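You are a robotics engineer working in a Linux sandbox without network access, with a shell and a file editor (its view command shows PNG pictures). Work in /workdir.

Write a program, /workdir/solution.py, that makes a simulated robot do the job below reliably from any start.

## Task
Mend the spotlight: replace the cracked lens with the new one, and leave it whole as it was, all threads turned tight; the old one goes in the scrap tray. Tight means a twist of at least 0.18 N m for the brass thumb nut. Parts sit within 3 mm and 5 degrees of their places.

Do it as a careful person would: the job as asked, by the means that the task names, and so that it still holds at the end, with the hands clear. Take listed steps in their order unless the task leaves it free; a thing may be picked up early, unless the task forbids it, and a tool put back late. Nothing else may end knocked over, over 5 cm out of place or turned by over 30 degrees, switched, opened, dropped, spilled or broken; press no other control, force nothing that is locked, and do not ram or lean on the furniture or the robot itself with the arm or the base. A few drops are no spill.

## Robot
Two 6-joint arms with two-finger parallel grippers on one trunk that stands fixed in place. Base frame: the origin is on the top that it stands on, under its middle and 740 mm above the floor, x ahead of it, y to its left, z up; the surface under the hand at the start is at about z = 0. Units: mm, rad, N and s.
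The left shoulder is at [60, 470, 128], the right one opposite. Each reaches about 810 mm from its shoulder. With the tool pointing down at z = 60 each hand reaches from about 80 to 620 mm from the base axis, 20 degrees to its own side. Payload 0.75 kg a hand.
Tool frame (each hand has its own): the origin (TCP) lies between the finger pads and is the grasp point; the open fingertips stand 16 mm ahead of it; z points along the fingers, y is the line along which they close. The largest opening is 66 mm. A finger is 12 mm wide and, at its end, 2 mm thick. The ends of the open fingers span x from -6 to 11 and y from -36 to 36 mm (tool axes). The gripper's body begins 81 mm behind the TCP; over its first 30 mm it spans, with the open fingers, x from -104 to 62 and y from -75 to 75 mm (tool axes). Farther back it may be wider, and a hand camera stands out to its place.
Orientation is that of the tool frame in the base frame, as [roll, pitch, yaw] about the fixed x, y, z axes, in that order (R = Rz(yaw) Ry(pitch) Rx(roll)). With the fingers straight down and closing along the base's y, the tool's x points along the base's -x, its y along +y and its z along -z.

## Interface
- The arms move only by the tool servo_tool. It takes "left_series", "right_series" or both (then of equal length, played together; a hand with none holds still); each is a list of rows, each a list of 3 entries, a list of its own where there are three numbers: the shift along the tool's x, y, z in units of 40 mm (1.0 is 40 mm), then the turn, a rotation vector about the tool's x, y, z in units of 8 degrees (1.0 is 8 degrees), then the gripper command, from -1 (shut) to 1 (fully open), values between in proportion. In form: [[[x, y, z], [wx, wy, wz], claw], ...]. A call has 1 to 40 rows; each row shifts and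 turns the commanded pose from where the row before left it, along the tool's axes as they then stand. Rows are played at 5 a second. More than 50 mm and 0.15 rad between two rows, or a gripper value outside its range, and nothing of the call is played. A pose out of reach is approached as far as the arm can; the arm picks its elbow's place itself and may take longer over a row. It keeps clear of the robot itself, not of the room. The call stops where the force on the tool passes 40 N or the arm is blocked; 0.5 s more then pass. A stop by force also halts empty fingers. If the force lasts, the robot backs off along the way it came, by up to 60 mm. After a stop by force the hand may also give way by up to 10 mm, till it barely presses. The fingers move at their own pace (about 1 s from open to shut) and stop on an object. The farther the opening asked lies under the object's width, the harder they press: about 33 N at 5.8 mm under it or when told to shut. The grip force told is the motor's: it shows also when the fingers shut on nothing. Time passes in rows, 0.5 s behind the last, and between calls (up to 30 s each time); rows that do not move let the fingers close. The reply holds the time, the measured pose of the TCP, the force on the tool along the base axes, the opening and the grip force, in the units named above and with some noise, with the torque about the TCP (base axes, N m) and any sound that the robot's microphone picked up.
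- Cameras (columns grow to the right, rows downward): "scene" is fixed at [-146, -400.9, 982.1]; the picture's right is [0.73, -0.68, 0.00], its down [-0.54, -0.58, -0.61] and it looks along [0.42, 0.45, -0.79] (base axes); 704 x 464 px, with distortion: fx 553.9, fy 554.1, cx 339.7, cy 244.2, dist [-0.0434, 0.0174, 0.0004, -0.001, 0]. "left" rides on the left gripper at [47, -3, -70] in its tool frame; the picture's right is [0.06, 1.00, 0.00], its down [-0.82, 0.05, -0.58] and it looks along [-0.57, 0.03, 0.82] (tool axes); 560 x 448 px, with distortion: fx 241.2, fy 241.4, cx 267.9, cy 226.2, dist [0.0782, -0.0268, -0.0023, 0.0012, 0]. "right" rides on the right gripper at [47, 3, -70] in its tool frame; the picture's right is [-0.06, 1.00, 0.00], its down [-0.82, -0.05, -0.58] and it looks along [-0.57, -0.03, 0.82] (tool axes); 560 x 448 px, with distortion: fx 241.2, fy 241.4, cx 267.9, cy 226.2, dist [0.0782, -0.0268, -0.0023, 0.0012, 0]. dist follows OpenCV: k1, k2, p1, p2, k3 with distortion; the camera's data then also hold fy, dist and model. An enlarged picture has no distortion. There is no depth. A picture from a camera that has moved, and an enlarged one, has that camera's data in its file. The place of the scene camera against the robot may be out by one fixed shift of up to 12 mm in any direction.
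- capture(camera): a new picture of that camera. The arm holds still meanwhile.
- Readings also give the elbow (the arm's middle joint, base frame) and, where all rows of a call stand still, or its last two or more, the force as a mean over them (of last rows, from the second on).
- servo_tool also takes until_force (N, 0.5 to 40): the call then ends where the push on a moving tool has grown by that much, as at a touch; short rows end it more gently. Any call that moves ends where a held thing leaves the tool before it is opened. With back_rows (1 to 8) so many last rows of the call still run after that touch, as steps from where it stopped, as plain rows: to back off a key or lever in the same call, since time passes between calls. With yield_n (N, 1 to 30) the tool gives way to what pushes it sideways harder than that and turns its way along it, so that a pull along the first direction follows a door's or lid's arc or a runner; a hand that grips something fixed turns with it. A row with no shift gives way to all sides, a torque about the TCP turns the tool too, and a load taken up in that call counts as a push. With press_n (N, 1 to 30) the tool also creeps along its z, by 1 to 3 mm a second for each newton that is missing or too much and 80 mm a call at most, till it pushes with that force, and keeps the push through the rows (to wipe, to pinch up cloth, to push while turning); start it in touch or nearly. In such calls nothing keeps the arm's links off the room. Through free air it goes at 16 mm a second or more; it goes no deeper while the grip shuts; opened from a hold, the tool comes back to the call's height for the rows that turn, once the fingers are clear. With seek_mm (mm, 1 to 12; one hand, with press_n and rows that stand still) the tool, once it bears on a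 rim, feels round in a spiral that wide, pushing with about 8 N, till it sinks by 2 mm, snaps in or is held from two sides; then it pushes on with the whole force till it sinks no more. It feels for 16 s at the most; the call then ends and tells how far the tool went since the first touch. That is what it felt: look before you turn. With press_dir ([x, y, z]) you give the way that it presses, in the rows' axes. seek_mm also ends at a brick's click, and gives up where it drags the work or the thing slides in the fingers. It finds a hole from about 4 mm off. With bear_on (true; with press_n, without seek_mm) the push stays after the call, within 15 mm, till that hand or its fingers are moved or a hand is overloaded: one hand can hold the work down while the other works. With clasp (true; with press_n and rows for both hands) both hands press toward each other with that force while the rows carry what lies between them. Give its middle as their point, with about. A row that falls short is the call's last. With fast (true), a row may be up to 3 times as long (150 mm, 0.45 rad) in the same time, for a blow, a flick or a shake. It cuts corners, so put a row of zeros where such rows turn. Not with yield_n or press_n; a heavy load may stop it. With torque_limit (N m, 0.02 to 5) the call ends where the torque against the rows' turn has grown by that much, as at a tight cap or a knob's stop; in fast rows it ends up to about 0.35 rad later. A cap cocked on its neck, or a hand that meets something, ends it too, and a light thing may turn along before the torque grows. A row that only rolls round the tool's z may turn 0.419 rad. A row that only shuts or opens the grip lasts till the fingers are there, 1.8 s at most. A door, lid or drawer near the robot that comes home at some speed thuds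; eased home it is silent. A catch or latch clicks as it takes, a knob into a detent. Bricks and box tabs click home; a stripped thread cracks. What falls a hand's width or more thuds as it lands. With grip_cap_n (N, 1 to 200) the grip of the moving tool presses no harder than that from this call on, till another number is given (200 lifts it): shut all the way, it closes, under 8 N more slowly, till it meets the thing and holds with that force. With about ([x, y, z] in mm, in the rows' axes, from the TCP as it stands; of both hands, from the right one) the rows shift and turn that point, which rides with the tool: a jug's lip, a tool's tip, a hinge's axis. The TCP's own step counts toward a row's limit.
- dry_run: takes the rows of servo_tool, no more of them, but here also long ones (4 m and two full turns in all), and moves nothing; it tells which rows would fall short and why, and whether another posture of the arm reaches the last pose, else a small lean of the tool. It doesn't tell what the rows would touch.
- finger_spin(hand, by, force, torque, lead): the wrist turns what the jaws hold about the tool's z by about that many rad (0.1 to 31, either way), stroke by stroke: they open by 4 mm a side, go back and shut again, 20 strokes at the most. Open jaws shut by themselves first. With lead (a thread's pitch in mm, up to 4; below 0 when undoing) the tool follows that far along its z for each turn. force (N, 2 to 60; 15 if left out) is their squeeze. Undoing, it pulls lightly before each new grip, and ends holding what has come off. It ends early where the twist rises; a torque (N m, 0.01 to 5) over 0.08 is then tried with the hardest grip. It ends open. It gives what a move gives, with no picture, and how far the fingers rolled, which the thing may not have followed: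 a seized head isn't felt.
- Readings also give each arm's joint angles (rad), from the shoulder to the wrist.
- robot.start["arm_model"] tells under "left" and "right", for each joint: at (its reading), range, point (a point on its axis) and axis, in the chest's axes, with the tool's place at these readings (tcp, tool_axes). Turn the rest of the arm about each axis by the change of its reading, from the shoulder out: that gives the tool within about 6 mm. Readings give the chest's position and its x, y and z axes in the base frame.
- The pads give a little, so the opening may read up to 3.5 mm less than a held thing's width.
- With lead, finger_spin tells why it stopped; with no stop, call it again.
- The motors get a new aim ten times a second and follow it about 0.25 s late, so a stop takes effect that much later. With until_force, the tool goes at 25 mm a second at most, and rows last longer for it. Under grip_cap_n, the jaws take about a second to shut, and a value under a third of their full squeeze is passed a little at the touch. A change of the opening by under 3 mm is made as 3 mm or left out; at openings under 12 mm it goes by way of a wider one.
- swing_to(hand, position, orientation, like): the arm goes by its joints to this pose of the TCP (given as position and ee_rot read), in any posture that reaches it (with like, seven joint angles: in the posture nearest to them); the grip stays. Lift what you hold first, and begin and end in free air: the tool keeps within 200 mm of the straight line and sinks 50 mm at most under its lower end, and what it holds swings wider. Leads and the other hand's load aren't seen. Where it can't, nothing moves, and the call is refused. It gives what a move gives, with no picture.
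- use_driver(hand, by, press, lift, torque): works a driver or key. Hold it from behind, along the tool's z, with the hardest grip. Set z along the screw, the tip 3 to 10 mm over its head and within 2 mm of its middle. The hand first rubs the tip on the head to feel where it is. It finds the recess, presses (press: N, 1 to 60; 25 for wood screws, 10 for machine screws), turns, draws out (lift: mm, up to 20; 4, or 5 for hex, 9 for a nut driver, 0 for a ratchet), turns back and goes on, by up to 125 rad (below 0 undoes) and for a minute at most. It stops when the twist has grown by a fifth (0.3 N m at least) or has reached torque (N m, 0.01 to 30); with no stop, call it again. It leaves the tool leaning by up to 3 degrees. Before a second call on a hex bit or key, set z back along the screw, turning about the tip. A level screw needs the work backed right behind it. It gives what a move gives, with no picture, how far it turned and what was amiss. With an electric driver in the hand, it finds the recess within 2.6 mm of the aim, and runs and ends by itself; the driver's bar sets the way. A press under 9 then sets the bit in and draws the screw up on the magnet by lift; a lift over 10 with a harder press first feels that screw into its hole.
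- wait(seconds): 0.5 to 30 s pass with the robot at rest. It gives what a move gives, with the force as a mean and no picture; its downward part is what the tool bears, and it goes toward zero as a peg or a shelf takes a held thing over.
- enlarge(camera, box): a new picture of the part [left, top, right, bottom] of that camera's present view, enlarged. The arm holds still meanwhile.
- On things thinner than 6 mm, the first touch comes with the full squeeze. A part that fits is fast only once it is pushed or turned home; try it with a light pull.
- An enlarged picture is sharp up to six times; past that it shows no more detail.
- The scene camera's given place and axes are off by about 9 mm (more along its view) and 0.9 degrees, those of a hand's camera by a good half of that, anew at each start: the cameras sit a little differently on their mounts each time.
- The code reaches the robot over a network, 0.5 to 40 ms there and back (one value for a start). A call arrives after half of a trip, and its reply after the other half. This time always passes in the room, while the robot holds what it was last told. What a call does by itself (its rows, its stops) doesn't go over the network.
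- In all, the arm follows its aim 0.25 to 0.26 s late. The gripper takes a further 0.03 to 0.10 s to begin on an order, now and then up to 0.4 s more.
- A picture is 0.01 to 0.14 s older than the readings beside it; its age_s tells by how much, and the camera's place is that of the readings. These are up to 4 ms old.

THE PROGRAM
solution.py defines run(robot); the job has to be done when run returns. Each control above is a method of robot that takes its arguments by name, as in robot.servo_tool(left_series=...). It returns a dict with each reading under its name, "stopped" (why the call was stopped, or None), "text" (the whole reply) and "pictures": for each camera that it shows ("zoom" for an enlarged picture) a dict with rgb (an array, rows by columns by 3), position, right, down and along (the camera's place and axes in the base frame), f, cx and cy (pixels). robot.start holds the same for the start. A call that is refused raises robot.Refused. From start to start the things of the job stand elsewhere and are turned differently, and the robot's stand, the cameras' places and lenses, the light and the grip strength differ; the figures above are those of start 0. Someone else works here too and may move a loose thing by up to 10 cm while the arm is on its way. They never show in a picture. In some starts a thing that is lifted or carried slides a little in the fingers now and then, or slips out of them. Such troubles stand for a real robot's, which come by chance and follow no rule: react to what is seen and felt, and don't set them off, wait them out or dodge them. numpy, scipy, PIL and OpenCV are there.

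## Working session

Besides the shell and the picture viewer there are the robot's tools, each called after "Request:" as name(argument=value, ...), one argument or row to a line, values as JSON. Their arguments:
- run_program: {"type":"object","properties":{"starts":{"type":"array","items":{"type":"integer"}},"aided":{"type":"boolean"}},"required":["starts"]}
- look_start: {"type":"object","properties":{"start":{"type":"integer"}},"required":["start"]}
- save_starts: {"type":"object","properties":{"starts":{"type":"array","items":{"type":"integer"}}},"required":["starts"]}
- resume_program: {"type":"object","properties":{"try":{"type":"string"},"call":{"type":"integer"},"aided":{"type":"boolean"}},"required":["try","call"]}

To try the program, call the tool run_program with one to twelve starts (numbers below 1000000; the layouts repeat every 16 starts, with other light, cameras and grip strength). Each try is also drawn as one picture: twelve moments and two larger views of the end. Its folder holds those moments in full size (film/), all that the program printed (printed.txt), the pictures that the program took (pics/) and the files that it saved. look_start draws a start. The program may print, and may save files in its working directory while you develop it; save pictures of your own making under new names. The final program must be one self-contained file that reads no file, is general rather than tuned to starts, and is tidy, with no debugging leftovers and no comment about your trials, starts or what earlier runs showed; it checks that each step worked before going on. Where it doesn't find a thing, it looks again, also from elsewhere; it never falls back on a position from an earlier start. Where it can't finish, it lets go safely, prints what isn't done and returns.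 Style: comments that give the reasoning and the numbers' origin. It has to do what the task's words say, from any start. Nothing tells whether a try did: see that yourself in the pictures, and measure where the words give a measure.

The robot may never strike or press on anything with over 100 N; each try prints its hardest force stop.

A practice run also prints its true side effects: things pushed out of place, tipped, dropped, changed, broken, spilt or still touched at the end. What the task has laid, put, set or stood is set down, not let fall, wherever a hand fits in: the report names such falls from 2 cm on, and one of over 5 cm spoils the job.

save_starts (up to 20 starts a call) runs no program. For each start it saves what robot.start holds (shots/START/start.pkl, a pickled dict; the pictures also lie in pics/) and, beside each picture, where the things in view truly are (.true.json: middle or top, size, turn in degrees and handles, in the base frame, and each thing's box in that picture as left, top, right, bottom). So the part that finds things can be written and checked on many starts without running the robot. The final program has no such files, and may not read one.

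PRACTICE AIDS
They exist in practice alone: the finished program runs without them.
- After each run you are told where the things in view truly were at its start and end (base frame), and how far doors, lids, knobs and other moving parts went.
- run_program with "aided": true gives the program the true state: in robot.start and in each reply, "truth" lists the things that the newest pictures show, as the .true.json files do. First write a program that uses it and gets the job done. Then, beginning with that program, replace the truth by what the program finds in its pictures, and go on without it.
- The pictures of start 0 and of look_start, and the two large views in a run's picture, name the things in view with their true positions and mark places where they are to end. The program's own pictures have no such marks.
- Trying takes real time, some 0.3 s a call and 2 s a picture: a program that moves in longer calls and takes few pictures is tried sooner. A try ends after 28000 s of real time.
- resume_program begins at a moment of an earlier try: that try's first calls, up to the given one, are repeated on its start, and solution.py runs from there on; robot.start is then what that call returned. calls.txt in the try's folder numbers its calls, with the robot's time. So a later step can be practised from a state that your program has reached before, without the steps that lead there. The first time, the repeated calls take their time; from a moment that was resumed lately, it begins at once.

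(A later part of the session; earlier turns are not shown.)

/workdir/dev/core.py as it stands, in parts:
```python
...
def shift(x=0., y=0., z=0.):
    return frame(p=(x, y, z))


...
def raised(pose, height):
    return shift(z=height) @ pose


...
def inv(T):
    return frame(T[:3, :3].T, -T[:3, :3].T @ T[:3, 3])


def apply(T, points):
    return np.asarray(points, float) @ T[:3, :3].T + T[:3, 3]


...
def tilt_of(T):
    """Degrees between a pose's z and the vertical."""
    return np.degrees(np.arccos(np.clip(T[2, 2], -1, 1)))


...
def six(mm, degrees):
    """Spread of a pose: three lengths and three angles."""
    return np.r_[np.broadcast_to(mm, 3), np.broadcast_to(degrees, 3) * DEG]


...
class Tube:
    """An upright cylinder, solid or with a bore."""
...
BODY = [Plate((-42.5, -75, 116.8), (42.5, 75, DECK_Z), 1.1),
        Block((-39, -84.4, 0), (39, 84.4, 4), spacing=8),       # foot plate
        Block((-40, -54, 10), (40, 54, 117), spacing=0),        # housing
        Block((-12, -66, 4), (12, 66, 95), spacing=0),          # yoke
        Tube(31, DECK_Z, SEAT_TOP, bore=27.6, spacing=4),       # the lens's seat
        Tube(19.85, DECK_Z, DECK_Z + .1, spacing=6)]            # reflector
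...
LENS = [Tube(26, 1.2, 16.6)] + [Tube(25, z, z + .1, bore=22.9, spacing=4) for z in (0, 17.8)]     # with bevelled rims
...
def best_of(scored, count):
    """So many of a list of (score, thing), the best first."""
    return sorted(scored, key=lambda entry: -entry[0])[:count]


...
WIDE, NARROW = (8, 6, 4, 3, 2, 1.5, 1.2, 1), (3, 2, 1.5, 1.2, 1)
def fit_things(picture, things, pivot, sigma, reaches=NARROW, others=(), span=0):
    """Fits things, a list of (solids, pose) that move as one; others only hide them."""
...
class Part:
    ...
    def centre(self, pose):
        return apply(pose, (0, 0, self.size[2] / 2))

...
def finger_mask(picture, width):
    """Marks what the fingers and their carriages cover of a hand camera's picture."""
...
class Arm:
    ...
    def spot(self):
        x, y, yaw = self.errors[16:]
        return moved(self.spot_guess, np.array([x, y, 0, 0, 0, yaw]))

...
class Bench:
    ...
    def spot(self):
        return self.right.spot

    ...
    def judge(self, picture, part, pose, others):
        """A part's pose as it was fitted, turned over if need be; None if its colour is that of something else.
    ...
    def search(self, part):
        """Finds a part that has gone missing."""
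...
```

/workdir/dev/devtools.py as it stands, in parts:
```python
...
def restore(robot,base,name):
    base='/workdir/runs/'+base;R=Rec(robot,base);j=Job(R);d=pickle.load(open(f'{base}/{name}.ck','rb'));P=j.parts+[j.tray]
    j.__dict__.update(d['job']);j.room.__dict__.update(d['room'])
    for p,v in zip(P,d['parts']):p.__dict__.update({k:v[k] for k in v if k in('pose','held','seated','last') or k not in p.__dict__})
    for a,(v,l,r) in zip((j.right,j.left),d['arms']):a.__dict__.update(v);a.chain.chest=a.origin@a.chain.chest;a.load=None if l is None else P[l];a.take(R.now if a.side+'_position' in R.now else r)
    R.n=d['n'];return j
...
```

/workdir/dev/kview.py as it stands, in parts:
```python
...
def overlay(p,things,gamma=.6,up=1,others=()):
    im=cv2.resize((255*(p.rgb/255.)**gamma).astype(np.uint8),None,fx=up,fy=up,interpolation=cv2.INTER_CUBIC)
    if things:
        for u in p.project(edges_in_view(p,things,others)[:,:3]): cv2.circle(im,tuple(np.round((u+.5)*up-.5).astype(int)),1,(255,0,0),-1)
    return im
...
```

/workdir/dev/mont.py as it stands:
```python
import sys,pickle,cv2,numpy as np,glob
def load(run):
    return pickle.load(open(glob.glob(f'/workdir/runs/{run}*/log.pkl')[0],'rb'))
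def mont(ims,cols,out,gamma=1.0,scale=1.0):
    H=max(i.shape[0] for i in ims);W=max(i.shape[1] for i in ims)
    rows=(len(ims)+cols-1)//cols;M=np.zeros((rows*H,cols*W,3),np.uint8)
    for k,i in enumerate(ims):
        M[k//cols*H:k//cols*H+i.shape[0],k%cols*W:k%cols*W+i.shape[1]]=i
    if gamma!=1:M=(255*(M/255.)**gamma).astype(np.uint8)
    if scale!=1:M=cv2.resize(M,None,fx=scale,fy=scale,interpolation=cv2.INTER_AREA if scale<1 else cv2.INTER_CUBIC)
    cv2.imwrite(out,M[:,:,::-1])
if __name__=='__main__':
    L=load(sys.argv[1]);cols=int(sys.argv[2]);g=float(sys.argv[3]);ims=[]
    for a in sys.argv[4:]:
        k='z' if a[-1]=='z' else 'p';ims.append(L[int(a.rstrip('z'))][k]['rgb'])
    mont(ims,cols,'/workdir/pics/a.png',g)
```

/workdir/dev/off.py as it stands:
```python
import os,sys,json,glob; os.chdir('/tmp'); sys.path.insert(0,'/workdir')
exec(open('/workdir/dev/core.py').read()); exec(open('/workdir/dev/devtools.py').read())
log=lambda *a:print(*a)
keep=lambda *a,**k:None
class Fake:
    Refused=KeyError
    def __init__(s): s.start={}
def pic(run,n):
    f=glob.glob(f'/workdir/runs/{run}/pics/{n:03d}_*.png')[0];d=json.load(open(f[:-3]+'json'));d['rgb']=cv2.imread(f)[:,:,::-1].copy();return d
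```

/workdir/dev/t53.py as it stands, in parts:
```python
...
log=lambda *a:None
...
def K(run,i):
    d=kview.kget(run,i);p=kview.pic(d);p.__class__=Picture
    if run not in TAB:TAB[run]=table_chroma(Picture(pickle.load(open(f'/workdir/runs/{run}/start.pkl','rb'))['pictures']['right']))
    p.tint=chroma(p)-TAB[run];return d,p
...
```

View /workdir/runs/040_start112/film.png

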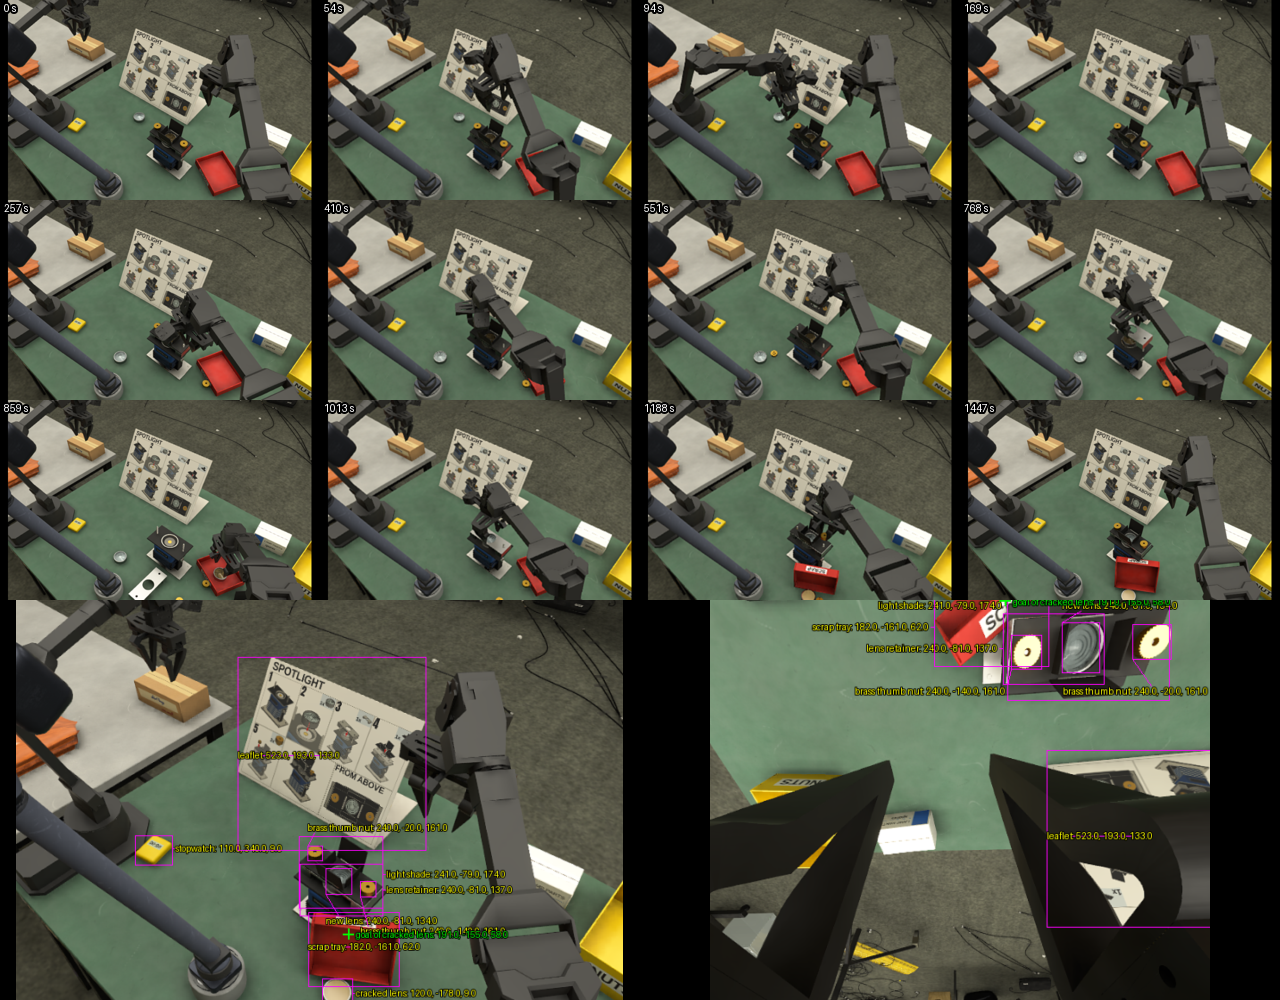

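```bash
cd /workdir/dev; awk -F'[][ ]+' '$2>=521 && $2<=760' /workdir/runs/040_start112/log.txt | grep -v 'sink\|twist\|  miss\| pic \|stroke\|torque_limit' | cut -c1-210 | grep -v 'sunk [1-4]' | head -90
```

```text
[ 521  875.5]   identify cracked lens 25 [(0.82, 151, 0, [-0.4, 0.2, 0.1, 0.0]), (0.16, 140, 90, [0.2, 0.5, 0.1, 0.3]), (0.13, 144, 90, [-1.5, 0.1, 0.1, 0.3]), (0.1, 126, 90, [1.1, 1.8, 0.1, 0.5])] [ 312.6  -26
[ 521  875.5]   judge 0.154 -0.5
[ 521  875.5]   comb right [ 310.49 -264.25    0.  ] 0.0 [0.82] [[490.0, -478.0, 0.0]]
[ 521  875.5]   grip cracked lens room 21 roll 1.73 lean 0
[ 521  875.5]   grip cracked lens room 21 roll 1.73 lean 0
[ 522  879.4]   travel right [ 269.64 -297.03  212.65] -> [ 312.85 -265.26  104.47] roll 1.73 n 20 top 213 min 32 [32, 32, 32, 32, 32, 32, 32, 32, 32, 32]
[ 525  885.2]   measure cracked lens 0.89 14 [ 0.61 -0.21  4.48  0.02 -0.18  0.05]
[ 525  885.2]   judge 0.149 -0.45
[ 529  890.3]   measure cracked lens 0.89 3 [ 0.61  0.46  0.15  0.3  -0.02  0.  ]
[ 529  890.3]   judge 0.142 -0.44
[ 532  893.3]   at grip [ 0.1  -0.28  0.45  0.1  -0.01  0.01]
[ 533  895.1]   shut cracked lens 50.2 [ 312.77 -265.61   30.59]
[ 534  896.6]   travel right [ 308.04 -269.7    55.8 ] -> [ 318.87 -260.36  180.  ] roll 0.0 n 20 top 180 min 25 [25, 27, 32, 32, 32, 32, 32, 32, 32, 32]
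[ 537  902.4]   tray 0.51 0.54 [ 320.84 -261.28]
[ 537  902.4]   place for cracked lens [ 325.37 -263.39    4.  ] tilt 0 lean [-0.15 -0.1 ] clear 25 cost 15
[ 537  902.4]   travel right [ 317.64 -261.28  173.28] -> [ 325.23 -263.4    69.89] roll 0.67 n 12 top 173 min 29 [32, 32, 32, 32, 32, 32]
[ 540  906.9]   measure cracked lens 0.93 3 [ 0.06 -0.21 -0.88 -0.07 -0.14 -0.  ]
[ 540  906.9]   judge 0.122 -0.44
[ 540  906.9]   held [-0.18  0.02 25.92] tilt 0.1 w 50.2
[ 545  912.1]   down cracked lens [ 1.44  0.07  0.79 -0.14 -0.3  -0.3 ] tilt 0
[ 548  916.4]   travel right [ 319.59 -268.55   65.65] -> [ 320.84 -261.28  180.  ] roll -0.0 n 13 top 180 min 30 [30, 32, 32, 32, 32, 32, 32]
[ 551  919.7]   tray 0.74 0.94 [ 319.56 -260.94]
[ 553  921.0]   measure cracked lens 0.92 3 [-1.4  -0.44  0.07 -0.09 -0.21 -0.  ]
[ 553  921.0]   judge 0.149 -0.46
[ 553  921.0] CHECKPOINT s5 call 553
[ 553  921.0] STEP put the new lens in its place
[ 553  921.0]   grip new lens room 30 roll -0.1 lean 0
[ 553  921.0]   grip new lens room 30 roll -0.1 lean 0
[ 554  922.2]   travel right [ 319.74 -263.68  175.16] -> [114.68  70.69 104.4 ] roll -0.1 n 40 top 212 min 28 [32, 32, 32, 32, 32, 32, 32, 32, 29, 32, 32, 32, 32, 32, 32, 32, 32, 32, 32, 32]
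[ 557  928.6]   measure new lens 0.82 14 [ 1.98  0.71  0.48 -0.11 -0.15 -0.2 ]
[ 557  928.6]   judge 0.11 -0.07
[ 561  934.1]   measure new lens 0.85 3 [ 0.21  0.26  0.38 -0.24  0.01 -0.01]
[ 561  934.1]   judge 0.106 -0.01
[ 564  937.0]   at grip [-0.25  1.43  1.18  0.57 -0.18  0.16]
[ 565  938.5]   shut new lens 50.2 [117.29  71.67  26.93]
[ 566  940.0]   travel right [117.16  65.44  42.71] -> [236.15 -78.92 181.06] roll 1.15 n 29 top 187 min 23 [29, 32, 32, 32, 32, 32, 32, 30, 25, 29, 32, 30, 28, 25, 23]
[ 569  946.6]   measure new lens 0.89 3 [ 0.06  0.19 -0.21  0.04 -0.04  0.  ]
[ 569  946.6]   judge 0.094 -0.0
[ 569  946.6]   held [-0.53  0.04 26.34] tilt 0.3 w 50.2
[ 571  947.8]   seat fit(0.78 n178) [ 0.51  0.34  0.49 -0.01 -0.11 -0.05]
[ 575  951.4]   poke new lens 0 [-0.01  0.07  1.01  0.25 -0.32  0.4 ]
[ 580  955.1]   ended new lens [-0.32  0.26  0.1  -0.04 -0.17  0.44] [ 1.7  5.1 11.6]
[ 585  959.9]   measure new lens 0.88 3 [ 0.15 -0.4   0.43 -0.07  0.11 -0.  ]
[ 585  959.9]   judge 0.107 -0.0
[ 585  959.9] CHECKPOINT s4 call 585
[ 585  959.9] STEP put the retainer in its place
[ 585  959.9]   grip retainer room 32 roll -1.67 lean 0
[ 585  959.9]   grip retainer room 32 roll -1.67 lean 0
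[ 586  961.2]   rise first 6 25
[ 587  962.9]   travel right [235.75 -81.45 197.15] -> [100.28 -93.58 109.5 ] roll -1.67 n 37 top 200 min 23 [23, 28, 28, 28, 32, 32, 32, 32, 32, 32, 32, 32, 32, 32, 32, 32, 32, 32, 32]
[ 590  970.9]   measure retainer 0.87 1 [-0.63 -3.02 -0.37 -0.08 -0.41 -0.09]
[ 594  975.7]   measure retainer 0.85 1 [ 0.37  0.53  0.2   0.1   0.23 -0.04]
[ 597  978.6]   at grip [ 1.17 -0.48  0.29 -0.13 -0.03 -0.16]
[ 598  980.0]   shut retainer 55.4 [ 99.1  -95.71  28.85]
[ 599  981.5]   travel right [  98.07 -103.95   50.21] -> [236.17 -78.03 217.03] roll -0.43 n 32 top 217 min 25 [25, 25, 25, 25, 25, 27, 32, 32, 32, 32, 32, 29, 25, 27, 27, 27]
[ 602  988.3]   measure retainer 0.83 1 [-0.    0.31  0.16  0.04 -0.12 -0.12]
[ 602  988.3]   held [ 0.82 -0.13 29.27] tilt 0.1 w 55.4
[ 604  989.4]   seat fit(0.84 n64) [ 0.14  0.31  0.3  -0.14 -0.09  0.01]
[ 608  992.9]   poke retainer 0 [-0.44 -0.1  -0.44 -0.14 -0.27  0.25]
[ 627 1006.8]   ended retainer [-1.02 -0.24  0.5  -0.47 -0.12  0.38] [1.  2.3 9.8]
[ 632 1011.7]   measure retainer 0.91 1 [ 0.85  0.19 -0.09 -0.08 -0.13 -0.32]
[ 632 1011.7] CHECKPOINT s3 call 632
[ 632 1011.7] STEP put the shade in its place
[ 632 1011.7]   grip shade room 28 roll -0.43 lean 0
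[ 632 1011.7]   grip shade room 28 roll -0.43 lean 0
[ 633 1012.8]   rise first 6 32
[ 634 1014.5]   travel right [236.4  -79.46 201.8 ] -> [ 265.91 -394.62  115.9 ] roll -0.43 n 35 top 202 min 25 [32, 30, 30, 25, 31, 32, 32, 32, 32, 32, 32, 32, 32, 32, 32, 32, 32, 32]
[ 637 1019.7]   measure shade 0.81 1 [-3.45 -0.69 -0.47 -0.06 -0.08 -0.4 ]
[ 641 1024.5]   measure shade 0.81 1 [ 0.86  0.04  0.44 -0.11  0.   -0.  ]
[ 644 1027.4]   at grip [ 0.05 -0.23 -0.51 -0.05 -0.12  0.12]
[ 645 1028.9]   shut shade 57.2 [ 263.37 -395.27   31.12]
[ 646 1030.4]   travel right [ 256.21 -397.09   59.02] -> [236.18 -78.92 219.15] roll 1.14 n 47 top 221 min 25 [25, 32, 32, 32, 32, 32, 32, 32, 32, 32, 32, 32, 32, 32, 32, 32, 31, 29, 30, 25, 29, 25, 29, 25]
[ 649 1036.8]   measure shade 0.7 1 [ 1.12  1.02  0.6   0.01 -1.05  0.04]
[ 649 1036.8]   held [-0.74 -0.01 31.1 ] tilt 1.2 w 57.2
[ 651 1038.0]   seat fit(0.78 n115) [ 0.35 -0.06  0.97 -0.08  0.3  -0.02]
[ 655 1041.6]   poke shade 0 [ 0.18 -0.35 -0.42 -0.06  0.02  0.08]
[ 665 1048.9]   ended shade [-0.15 -0.48  1.07 -0.2   0.04  0.13] [ 2.4  6.1 11.8]
[ 670 1053.8]   measure shade 0.75 1 [ 0.57  0.25  0.17 -0.06  0.12 -0.24]
[ 670 1053.8] CHECKPOINT s2 call 670
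[ 670 1053.8] STEP put the right nut on and tighten it
[ 670 1053.8]   grip right nut room 2 roll -0.08 lean 0
[ 670 1053.8]   grip right nut room 2 roll -0.08 lean 0
[ 671 1056.1]   travel right [236.23 -80.01 202.  ] -> [ 244.04 -250.24  103.61] roll -0.08 n 31 top 219 min 10 [10, 25, 25, 25, 22, 32, 32, 32, 32, 32, 32, 32, 32, 32, 32, 32]
[ 674 1061.2]   measure right nut 0.68 3 [-0.26  1.05  2.57  0.01 -0.32 -0.09]
[ 674 1061.2]   judge [fit(0.68 n66), fit(0.44 n92)]
[ 678 1066.0]   measure right nut 0.67 3 [ 0.75  0.94 -2.11 -0.35 -0.42 -0.14]
[ 678 1066.0]   judge [fit(0.69 n66), fit(0.47 n93)]
[ 681 1069.2]   at grip [ 0.3   0.05  0.55  0.12 -0.03  0.02]
[ 682 1074.7]   shut right nut 27.0 [ 245.36 -247.32   21.36]
[ 683 1076.3]   rise first 0 25
```

```bash
cd /workdir/dev; python3 kview.py 040_start103 3 34 36 36n 040_start102:22n 040_start109:34 040_start109:36n; cp /workdir/pics/a.png /workdir/pics/b.png; grep -h '  shut ' /workdir/runs/0{33,34,37,39,40}*/log.txt | sed -e 's/.*shut //' -e 's/ \[.*//' -e 's/right \|left //' | awk '{w=$NF;$NF="";k=$0 " " int(w+.5);c[k]++}END{for(k in c)print k,c[k]}' | sort | tr '\n' ';'; echo; awk -F'[][ ]+' '$2>=459 && $2<=520' /workdir/runs/040_start109/log.txt | grep -v ' pic ' | cut -c1-200 | head -50
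```

```text
cracked lens  50 6;cracked lens  51 51;new lens  50 44;new lens  51 40;nut  17 1;nut  23 85;nut  24 43;nut  25 7;nut  27 1;retainer  24 1;retainer  55 57;retainer  56 67;shade  56 3;shade  57 89;
[ 459  908.6]   identify left nut 50 [(0.38, 58, 0, [-5.4, 3.0, 0.0, 0.8]), (0.28, 63, 50, [-0.6, 2.1, 0.1, 0.5]), (0.23, 64, 50, [0.3, 1.8, 0.1, 0.5]), (0.22, 63, 50, [2.2, 2.9, 0.1, 0.6])] [278.63 -
[ 459  908.6]   identify left nut 396 [(0.42, 60, 0, [-12.2, 1.6, 0.0, 0.7]), (0.42, 60, 0, [-12.2, 1.6, 0.0, 0.7]), (0.42, 60, 0, [-12.2, 1.6, 0.0, 0.7]), (0.42, 60, 0, [-12.2, 1.6, 0.0, 0.7])] [277.
[ 459  908.6]   judge [fit(0.75 n67), fit(0.46 n94)]
[ 459  908.6]   comb right [279.64 -18.62 152.  ] -2.1 [0.5, 0.57, 0.42] [[25.0, 18.0, 0.0], [300.0, -297.0, 4.0], [22.0, 33.0, 0.0]]
[ 459  908.6]   move left nut right cost 9.8 room 0 open 34 tilt 1 lean [0.11 1.05] pinch [ 0.  0. 14.] 26
[ 460  916.0]   travel right [312.39 -54.77 260.09] -> [281.86 -81.91 246.84] roll 0.17 n 15 top 260 min 26 [26, 32, 32, 32, 32, 32, 32, 32]
[ 463  920.9]   measure left nut 0.73 3 [ 0.    1.12 -1.71  0.04 -0.82 -0.04]
[ 463  920.9]   judge [fit(0.76 n65), fit(0.45 n92)]
[ 467  925.5]   measure left nut 0.82 3 [ 0.61 -0.14  0.87  0.24 -0.64 -0.01]
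[ 467  925.5]   judge [fit(0.81 n65), fit(0.47 n91)]
[ 470  929.0]   at grip [ -0.89  -0.59 -13.04  -1.71   1.13   0.2 ]
[ 471  929.7]       sink [281.89 -80.01 180.56] 2.3 [ 2.1  2.2 19.6]
[ 471  929.7] MISHAP something keeps the fingers off the left nut
[ 473  936.4]   # servo_tool {} time: 936.4 | right hand out of reach, approached as far as the arm can: row 1 (row 1: the arm can't take that pose from this posture; short by 0.0 mm and 0.052 rad)
[ 473  936.4] MISHAP the right arm can't get there
[ 478  945.7]   move left nut right cost 10.2 room -1 open 34 tilt 0 lean [-7.5   6.66] pinch [ 0.  0. 14.] 26
[ 479  947.6]   rise first 6 16
[ 480  949.2]   travel right [275.04 -85.69 231.77] -> [287.04 -73.24 246.46] roll -2.96 n 30 top 246 min 2 [20, 29, 27, 29, 29, 29, 29, 31, 31, 32, 32, 32, 32, 32, 25]
[ 483  956.7]   measure left nut 0.81 3 [-0.39 -1.32  1.25 -0.18  0.23  0.02]
[ 483  956.7]   judge [fit(0.81 n67), fit(0.45 n94)]
[ 487  960.2]   measure left nut 0.81 3 [-0.24 -0.46 -0.25  0.12 -0.56 -0.01]
[ 487  960.2]   judge [fit(0.83 n67), fit(0.50 n93)]
[ 490  963.9]   at grip [ -0.42  -1.19 -13.4   -2.07   1.21   0.08]
[ 491  964.6]       sink [277.33 -84.4  181.36] 2.3 [ 2.8  7.  23.5]
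[ 491  964.6] MISHAP something keeps the fingers off the left nut
[ 493  971.7]   # servo_tool {} time: 971.7 | right hand out of reach, approached as far as the arm can: row 1 (row 1: the arm can't take that pose from this posture; short by 0.0 mm and 0.052 rad)
[ 496  974.7]   stuck left nut -4 [277.89 -84.24 151.48] 0
[ 496  974.7]   travel right [277.77 -85.03 203.35] -> [ 253.31 -127.78  257.87] roll 0.0 n 28 top 258 min 2 [2, 9, 15, 20, 23, 25, 24, 25, 30, 31, 31, 32, 32, 32]
[ 497  977.7]   # servo_tool {} time: 977.7 | stops so far: 1, the hardest at 40 N | stopped in row 6 (right hand): the force on the tool passed its limit at 40 N (the readings are from after the stop
[ 500  984.3]   rise first 0 17
[ 501  986.1]   travel right [279.6  -83.46 219.02] -> [252.72 -41.04 257.87] roll 2.19 n 45 top 258 min 16 [16, 31, 32, 32, 32, 32, 32, 31, 30, 30, 30, 30, 30, 31, 31, 32, 32, 32, 32, 32, 32, 32, 32]
[ 502  994.7]   # servo_tool {} time: 994.7 | heard: thud | stops so far: 1, the hardest at 40 N
[ 506  997.8]   travel right [256.63 -42.63 256.34] -> [327.89 -83.48 257.87] roll -2.19 n 40 top 258 min 32 [32, 32, 32, 32, 32, 32, 32, 32, 32, 32, 32, 32, 32, 32, 32, 32, 32, 32, 32, 32]
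[ 510 1008.5] MISHAP neither hand can get at the left nut
[ 515 1011.1] scene fit(0.31 n942) [ 46.42 -59.97  30.36]
[ 515 1011.1]   travel right [327.07 -81.1  256.56] -> [ 252.22 -180.29  258.  ] roll 0.0 n 23 top 258 min 32 [32, 32, 32, 32, 32, 32, 32, 32, 32, 32, 32, 32]
```

View /workdir/pics/b.png

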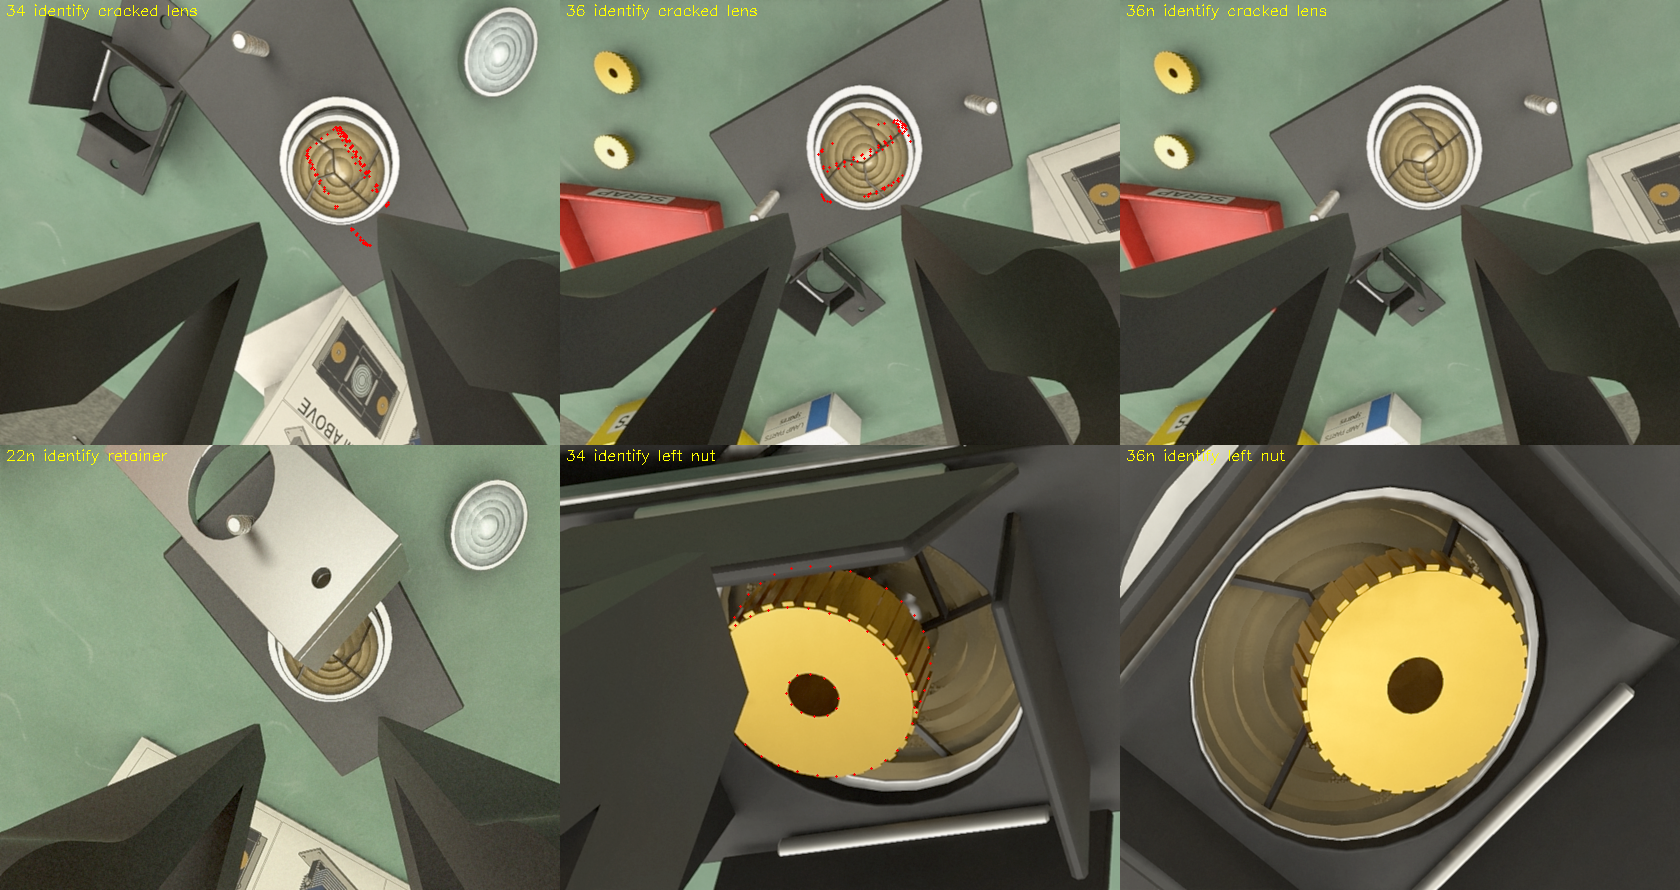

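```bash
cd /workdir/dev; awk -F'[][ ]+' '$2>=420 && $2<=446' /workdir/runs/040_start102/log.txt | grep 'travel\|#\|comb' | cut -c1-330 | head -12; cat > t59.py <<'E'
exec(open('/workdir/dev/t53.py').read().split('def distinct')[0])
out=[]
for run in sorted(os.listdir('/workdir/runs')):
    if int(run[:3])<34 or not os.path.exists(f'/workdir/runs/{run}/s11.ck'):continue
    L=open(f'/workdir/runs/{run}/log.txt').read().split('\n');drop='';j=None
    for i,l in enumerate(L):
        if 'DROP' in l:drop=l.split('->')[1]
        m=re.search(r'identify (cracked lens|new lens) (28|29|30) ',l)
        if m:
            k=int(L[i+1].split('pic ')[1].split()[0]);d,p=K(run,k);j=j or restore(Fake(),run,'s11')
            for q in j.parts:q.seated=False;q.pose=None
            part=j.old_lens if 'crack' in l else j.new_lens
            p.free[:]=1;finger_mask(p,66);finger_mask(p,60)
            fits=[]
            for up in (0,3,6):
                g=j.spot@raised(part.seat,up);f=fit_things(p,[(LENS,g)],part.centre(g),six(4.,6.),WIDE[1:],[(BODY,j.spot)],span=20);s=f.motion@g
                f=fit_things(p,[(LENS,s)],part.centre(s),six(4.,6.),WIDE[2:],[(BODY,j.spot)]);fits.append((f.score,f.motion@s))
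            sc,s=best_of(fits,1)[0];J=j.judge(p,part,s,[])
            print(run,k,m[1],drop,round(sc,2),apply(inv(j.spot),part.centre(s)).round(),round(tilt_of(s)),'judge',None if J is None else round(tilt_of(J)))
E
python3 t59.py
```

```text
[ 420  977.3]   comb right [ 564.64 -218.71    0.  ] 0.0 [] [[616.0, -483.0, 0.0], [632.0, -406.0, 0.0]]
[ 420  977.3]   travel right [ 476.2  -261.22  213.02] -> [ 474.08 -176.28  220.  ] roll 1.05 n 13 top 220 min 32 [32, 32, 32, 32, 32, 32, 32]
[ 424 1011.9]   comb right [ 564.64 -218.71    0.  ] 2.1 [] [[616.0, -483.0, 0.0], [632.0, -406.0, 0.0], [676.0, -407.0, 0.0]]
[ 424 1011.9]   travel right [ 475.41 -178.18  221.84] -> [ 515.91 -306.04  220.  ] roll -0.72 n 21 top 222 min 25 [32, 32, 32, 32, 32, 32, 32, 32, 32, 29, 25]
[ 428 1019.7]   comb right [ 564.64 -218.71    0.  ] -2.1 [] [[616.0, -483.0, 0.0], [632.0, -406.0, 0.0], [676.0, -407.0, 0.0], [663.0, -362.0, 0.0]]
[ 428 1019.7]   travel right [ 517.5  -304.54  211.91] -> [  8.64 -87.95 220.  ] roll -0.0 n 50 top 220 min 15 [15, 32, 32, 32, 32, 32, 32, 32, 32, 32, 32, 32, 32, 32, 32, 32, 32, 32, 32, 32, 32, 32, 32, 32, 32]
[ 432 1028.3]   comb right [  1.98 -38.39   0.  ] 0.0 [] []
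[ 432 1028.3]   travel right [ 10.65 -90.   215.69] -> [-47.79 -33.62 220.  ] roll 1.91 n 20 top 220 min 31 [32, 32, 32, 32, 32, 32, 32, 32, 32, 32]
[ 433 1031.8]   # servo_tool {} time: 1031.8 | right hand out of reach, approached as far as the arm can: row 8 (row 8: the arm would meet the robot's body; short by 5.0 mm and 0.087 rad)
[ 436 1033.6]   comb right [  1.98 -38.39   0.  ] 2.1 [] []
[ 436 1033.6]   travel right [ -6.95 -72.85 212.76] -> [ 41.39  -7.62 220.  ] roll -2.19 n 27 top 220 min 27 [32, 32, 32, 32, 32, 32, 32, 32, 32, 32, 29, 30, 28, 27]
[ 437 1037.7]   # servo_tool {} time: 1037.7 | right hand out of reach, approached as far as the arm can: row 11 (row 11: the arm would meet the robot's body; short by 3.0 mm and 0.105 rad)
034_start86 22 cracked lens  0.59 [ -3.   0. 129.] 9 judge None
034_start87 30 new lens  [([-112.0, 1.0, 9.0], 162.0, 0)] 0.55 [ -2.  -3. 141.] 4 judge 4
034_start87 32 new lens  [([-112.0, 1.0, 9.0], 162.0, 0)] 0.53 [ -4.   3. 140.] 3 judge 3
034_start90 19 new lens  [([-96.0, 111.0, 9.0], 28.0, 0)] 0.56 [  3.   3. 126.] 5 judge None
034_start90 21 new lens  [([-96.0, 111.0, 9.0], 28.0, 0)] 0.52 [  4.  -1. 125.] 2 judge None
034_start95 36 cracked lens  [([21.0, -164.0, 9.0], 10.0, 180)] 0.47 [ -4.  -6. 144.] 5 judge None
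034_start95 38 cracked lens  [([21.0, -164.0, 9.0], 10.0, 180)] 0.56 [ -5.   1. 140.] 3 judge None
037_start90 19 new lens  [([-44.0, 131.0, 9.0], -175.0, 180)] 0.56 [  2.   3. 125.] 7 judge None
037_start90 21 new lens  [([-44.0, 131.0, 9.0], -175.0, 180)] 0.53 [  4.  -1. 124.] 6 judge None
039_start91 39 new lens  [([-15.0, 5.0, 140.0], -80.0, 0)] 0.43 [ -8.   2. 137.] 5 judge 5
039_start91 41 new lens  [([-15.0, 5.0, 140.0], -80.0, 0)] 0.54 [ -7.   2. 141.] 4 judge 4
040_start103 34 cracked lens  [([1.0, -4.0, 137.0], -92.0, 8)] 0.71 [ -1.  -2. 140.] 7 judge 7
040_start103 36 cracked lens  [([1.0, -4.0, 137.0], -92.0, 8)] 0.73 [ -1.  -0. 135.] 7 judge 7
040_start110 26 new lens  [([-79.0, 59.0, 9.0], -178.0, 0)] 0.52 [ -4.  -3. 141.] 3 judge 3
040_start110 28 new lens  [([-79.0, 59.0, 9.0], -178.0, 0)] 0.49 [ -6.   4. 142.] 14 judge 14
040_start110 37 new lens  [([26.0, -116.0, 9.0], -166.0, 0)] 0.47 [ -4.  -5. 145.] 12 judge 12
040_start110 39 new lens  [([26.0, -116.0, 9.0], -166.0, 0)] 0.53 [ -5.   3. 141.] 3 judge 3
```

```bash
cd /workdir/dev; cat > t60.py <<'E'
exec(open('/workdir/dev/t53.py').read().split('def distinct')[0])
from mont import mont
MAST=[Tube(42,0,22),Tube(20,22,390)]
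ims=[]
for run,k in (('040_start102',38),('040_start103',40),('040_start103',8)):
    d,p=K(run,k);ims.append(kview.overlay(p,[(MAST,shift(4,-4) if k!=8 else shift(4,-4))],.6)[:448,:560])
cv2.imwrite('/workdir/pics/a.png',np.hstack(ims)[:,:,::-1])
E
python3 t60.py
```

```text
Traceback (most recent call last):
  File "/workdir/dev/t60.py", line 7, in <module>
    cv2.imwrite('/workdir/pics/a.png',np.hstack(ims)[:,:,::-1])
                                      ~~~~~~~~~^^^^^
ValueError: all the input array dimensions except for the concatenation axis must match exactly, but along dimension 0, the array at index 0 has size 445 and the array at index 2 has size 448
```

View /workdir/pics/a.png

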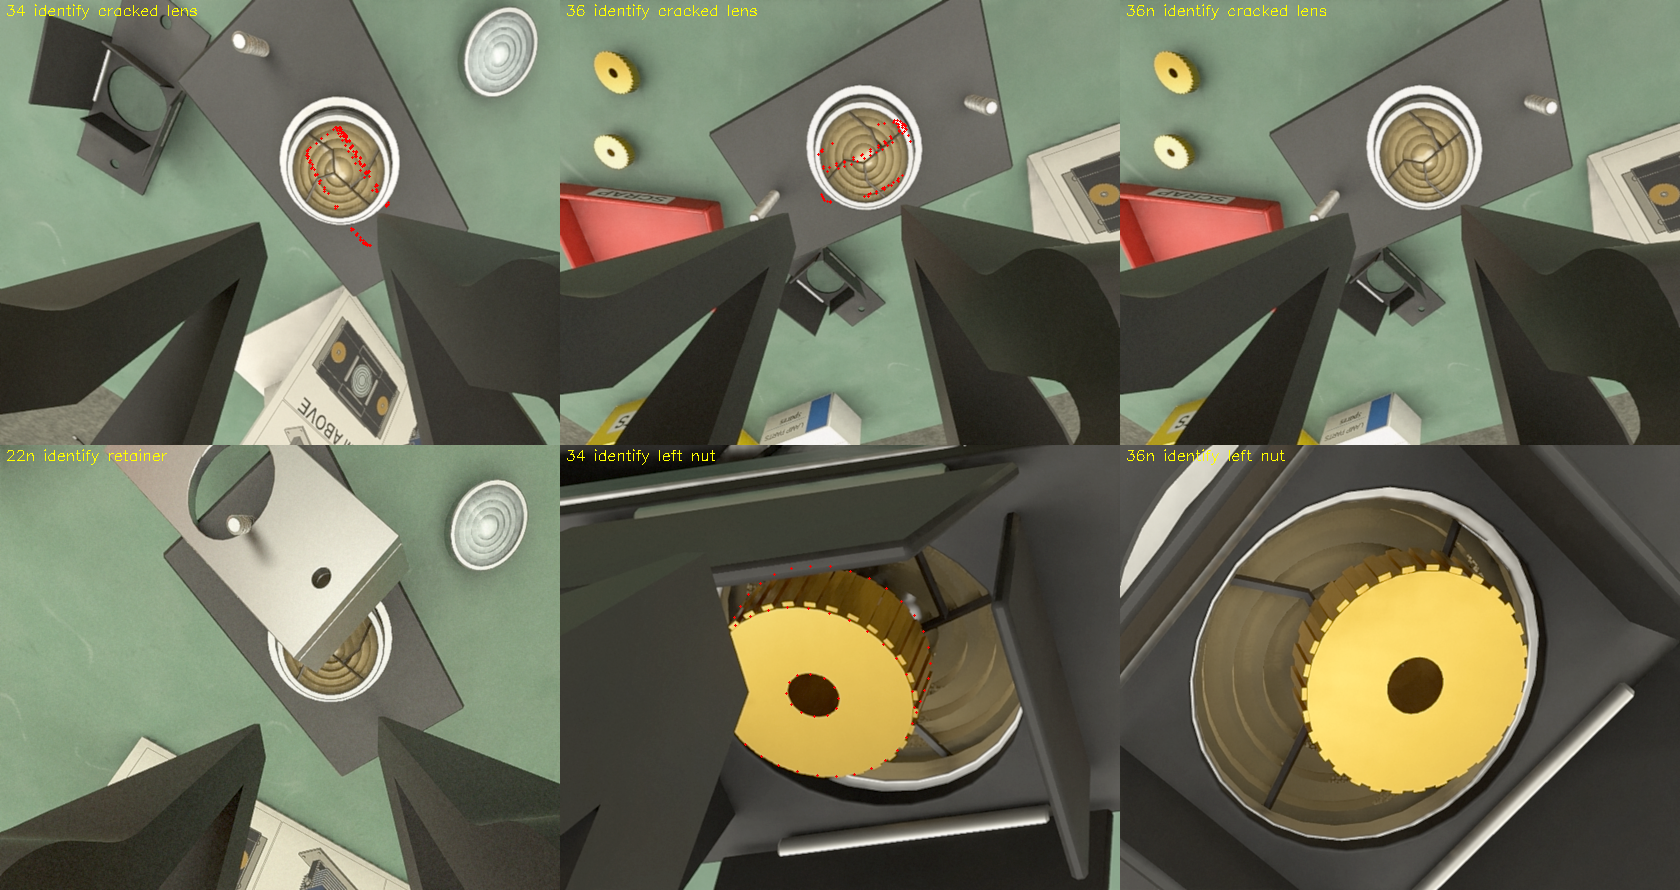

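```bash
cd /workdir/dev; sed -i 's/\[:448,:560\])/[:440,:550])/' t60.py; sed -i 's/ims.append(kview.overlay(\(.*\),.6)\[:440,:550\])/ims.append(cv2.resize(kview.overlay(\1,.6),(560,440)))/' t60.py; python3 t60.py && echo ok
```

```text
ok
```

View /workdir/pics/a.png

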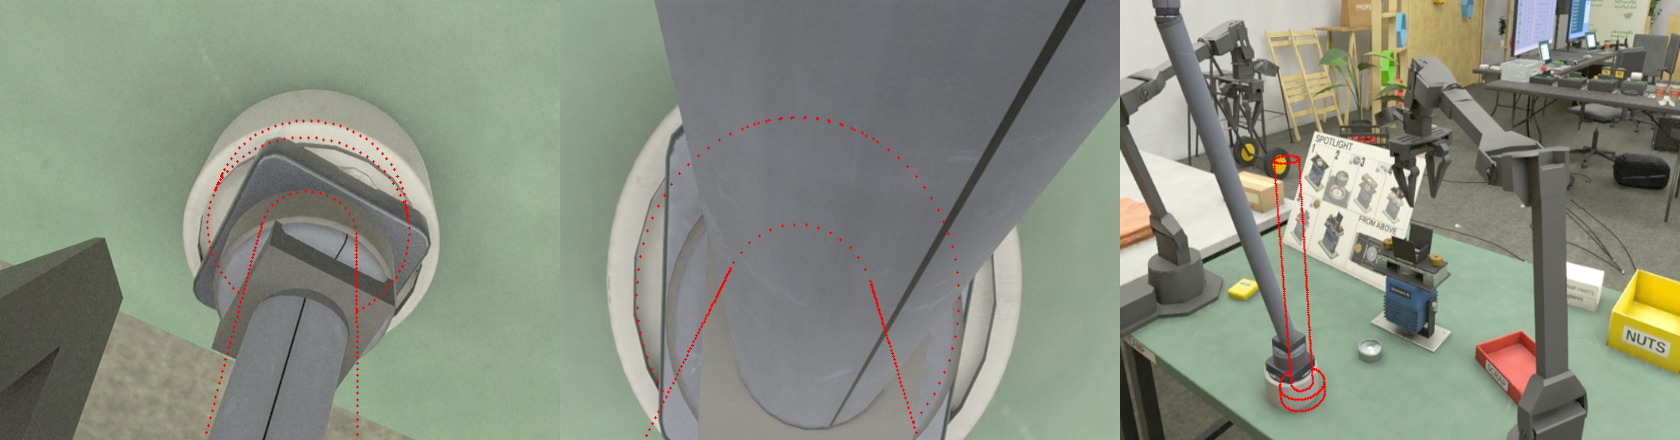

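```bash
cd /workdir/dev; sed -i 's/^MAST=.*/MAST=[Tube(49,0,35),Tube(36,35,110),Tube(20,0,310,pose=shift(z=100)@turned(y=-20))]/' t60.py; python3 t60.py && echo ok
```

```text
ok
```

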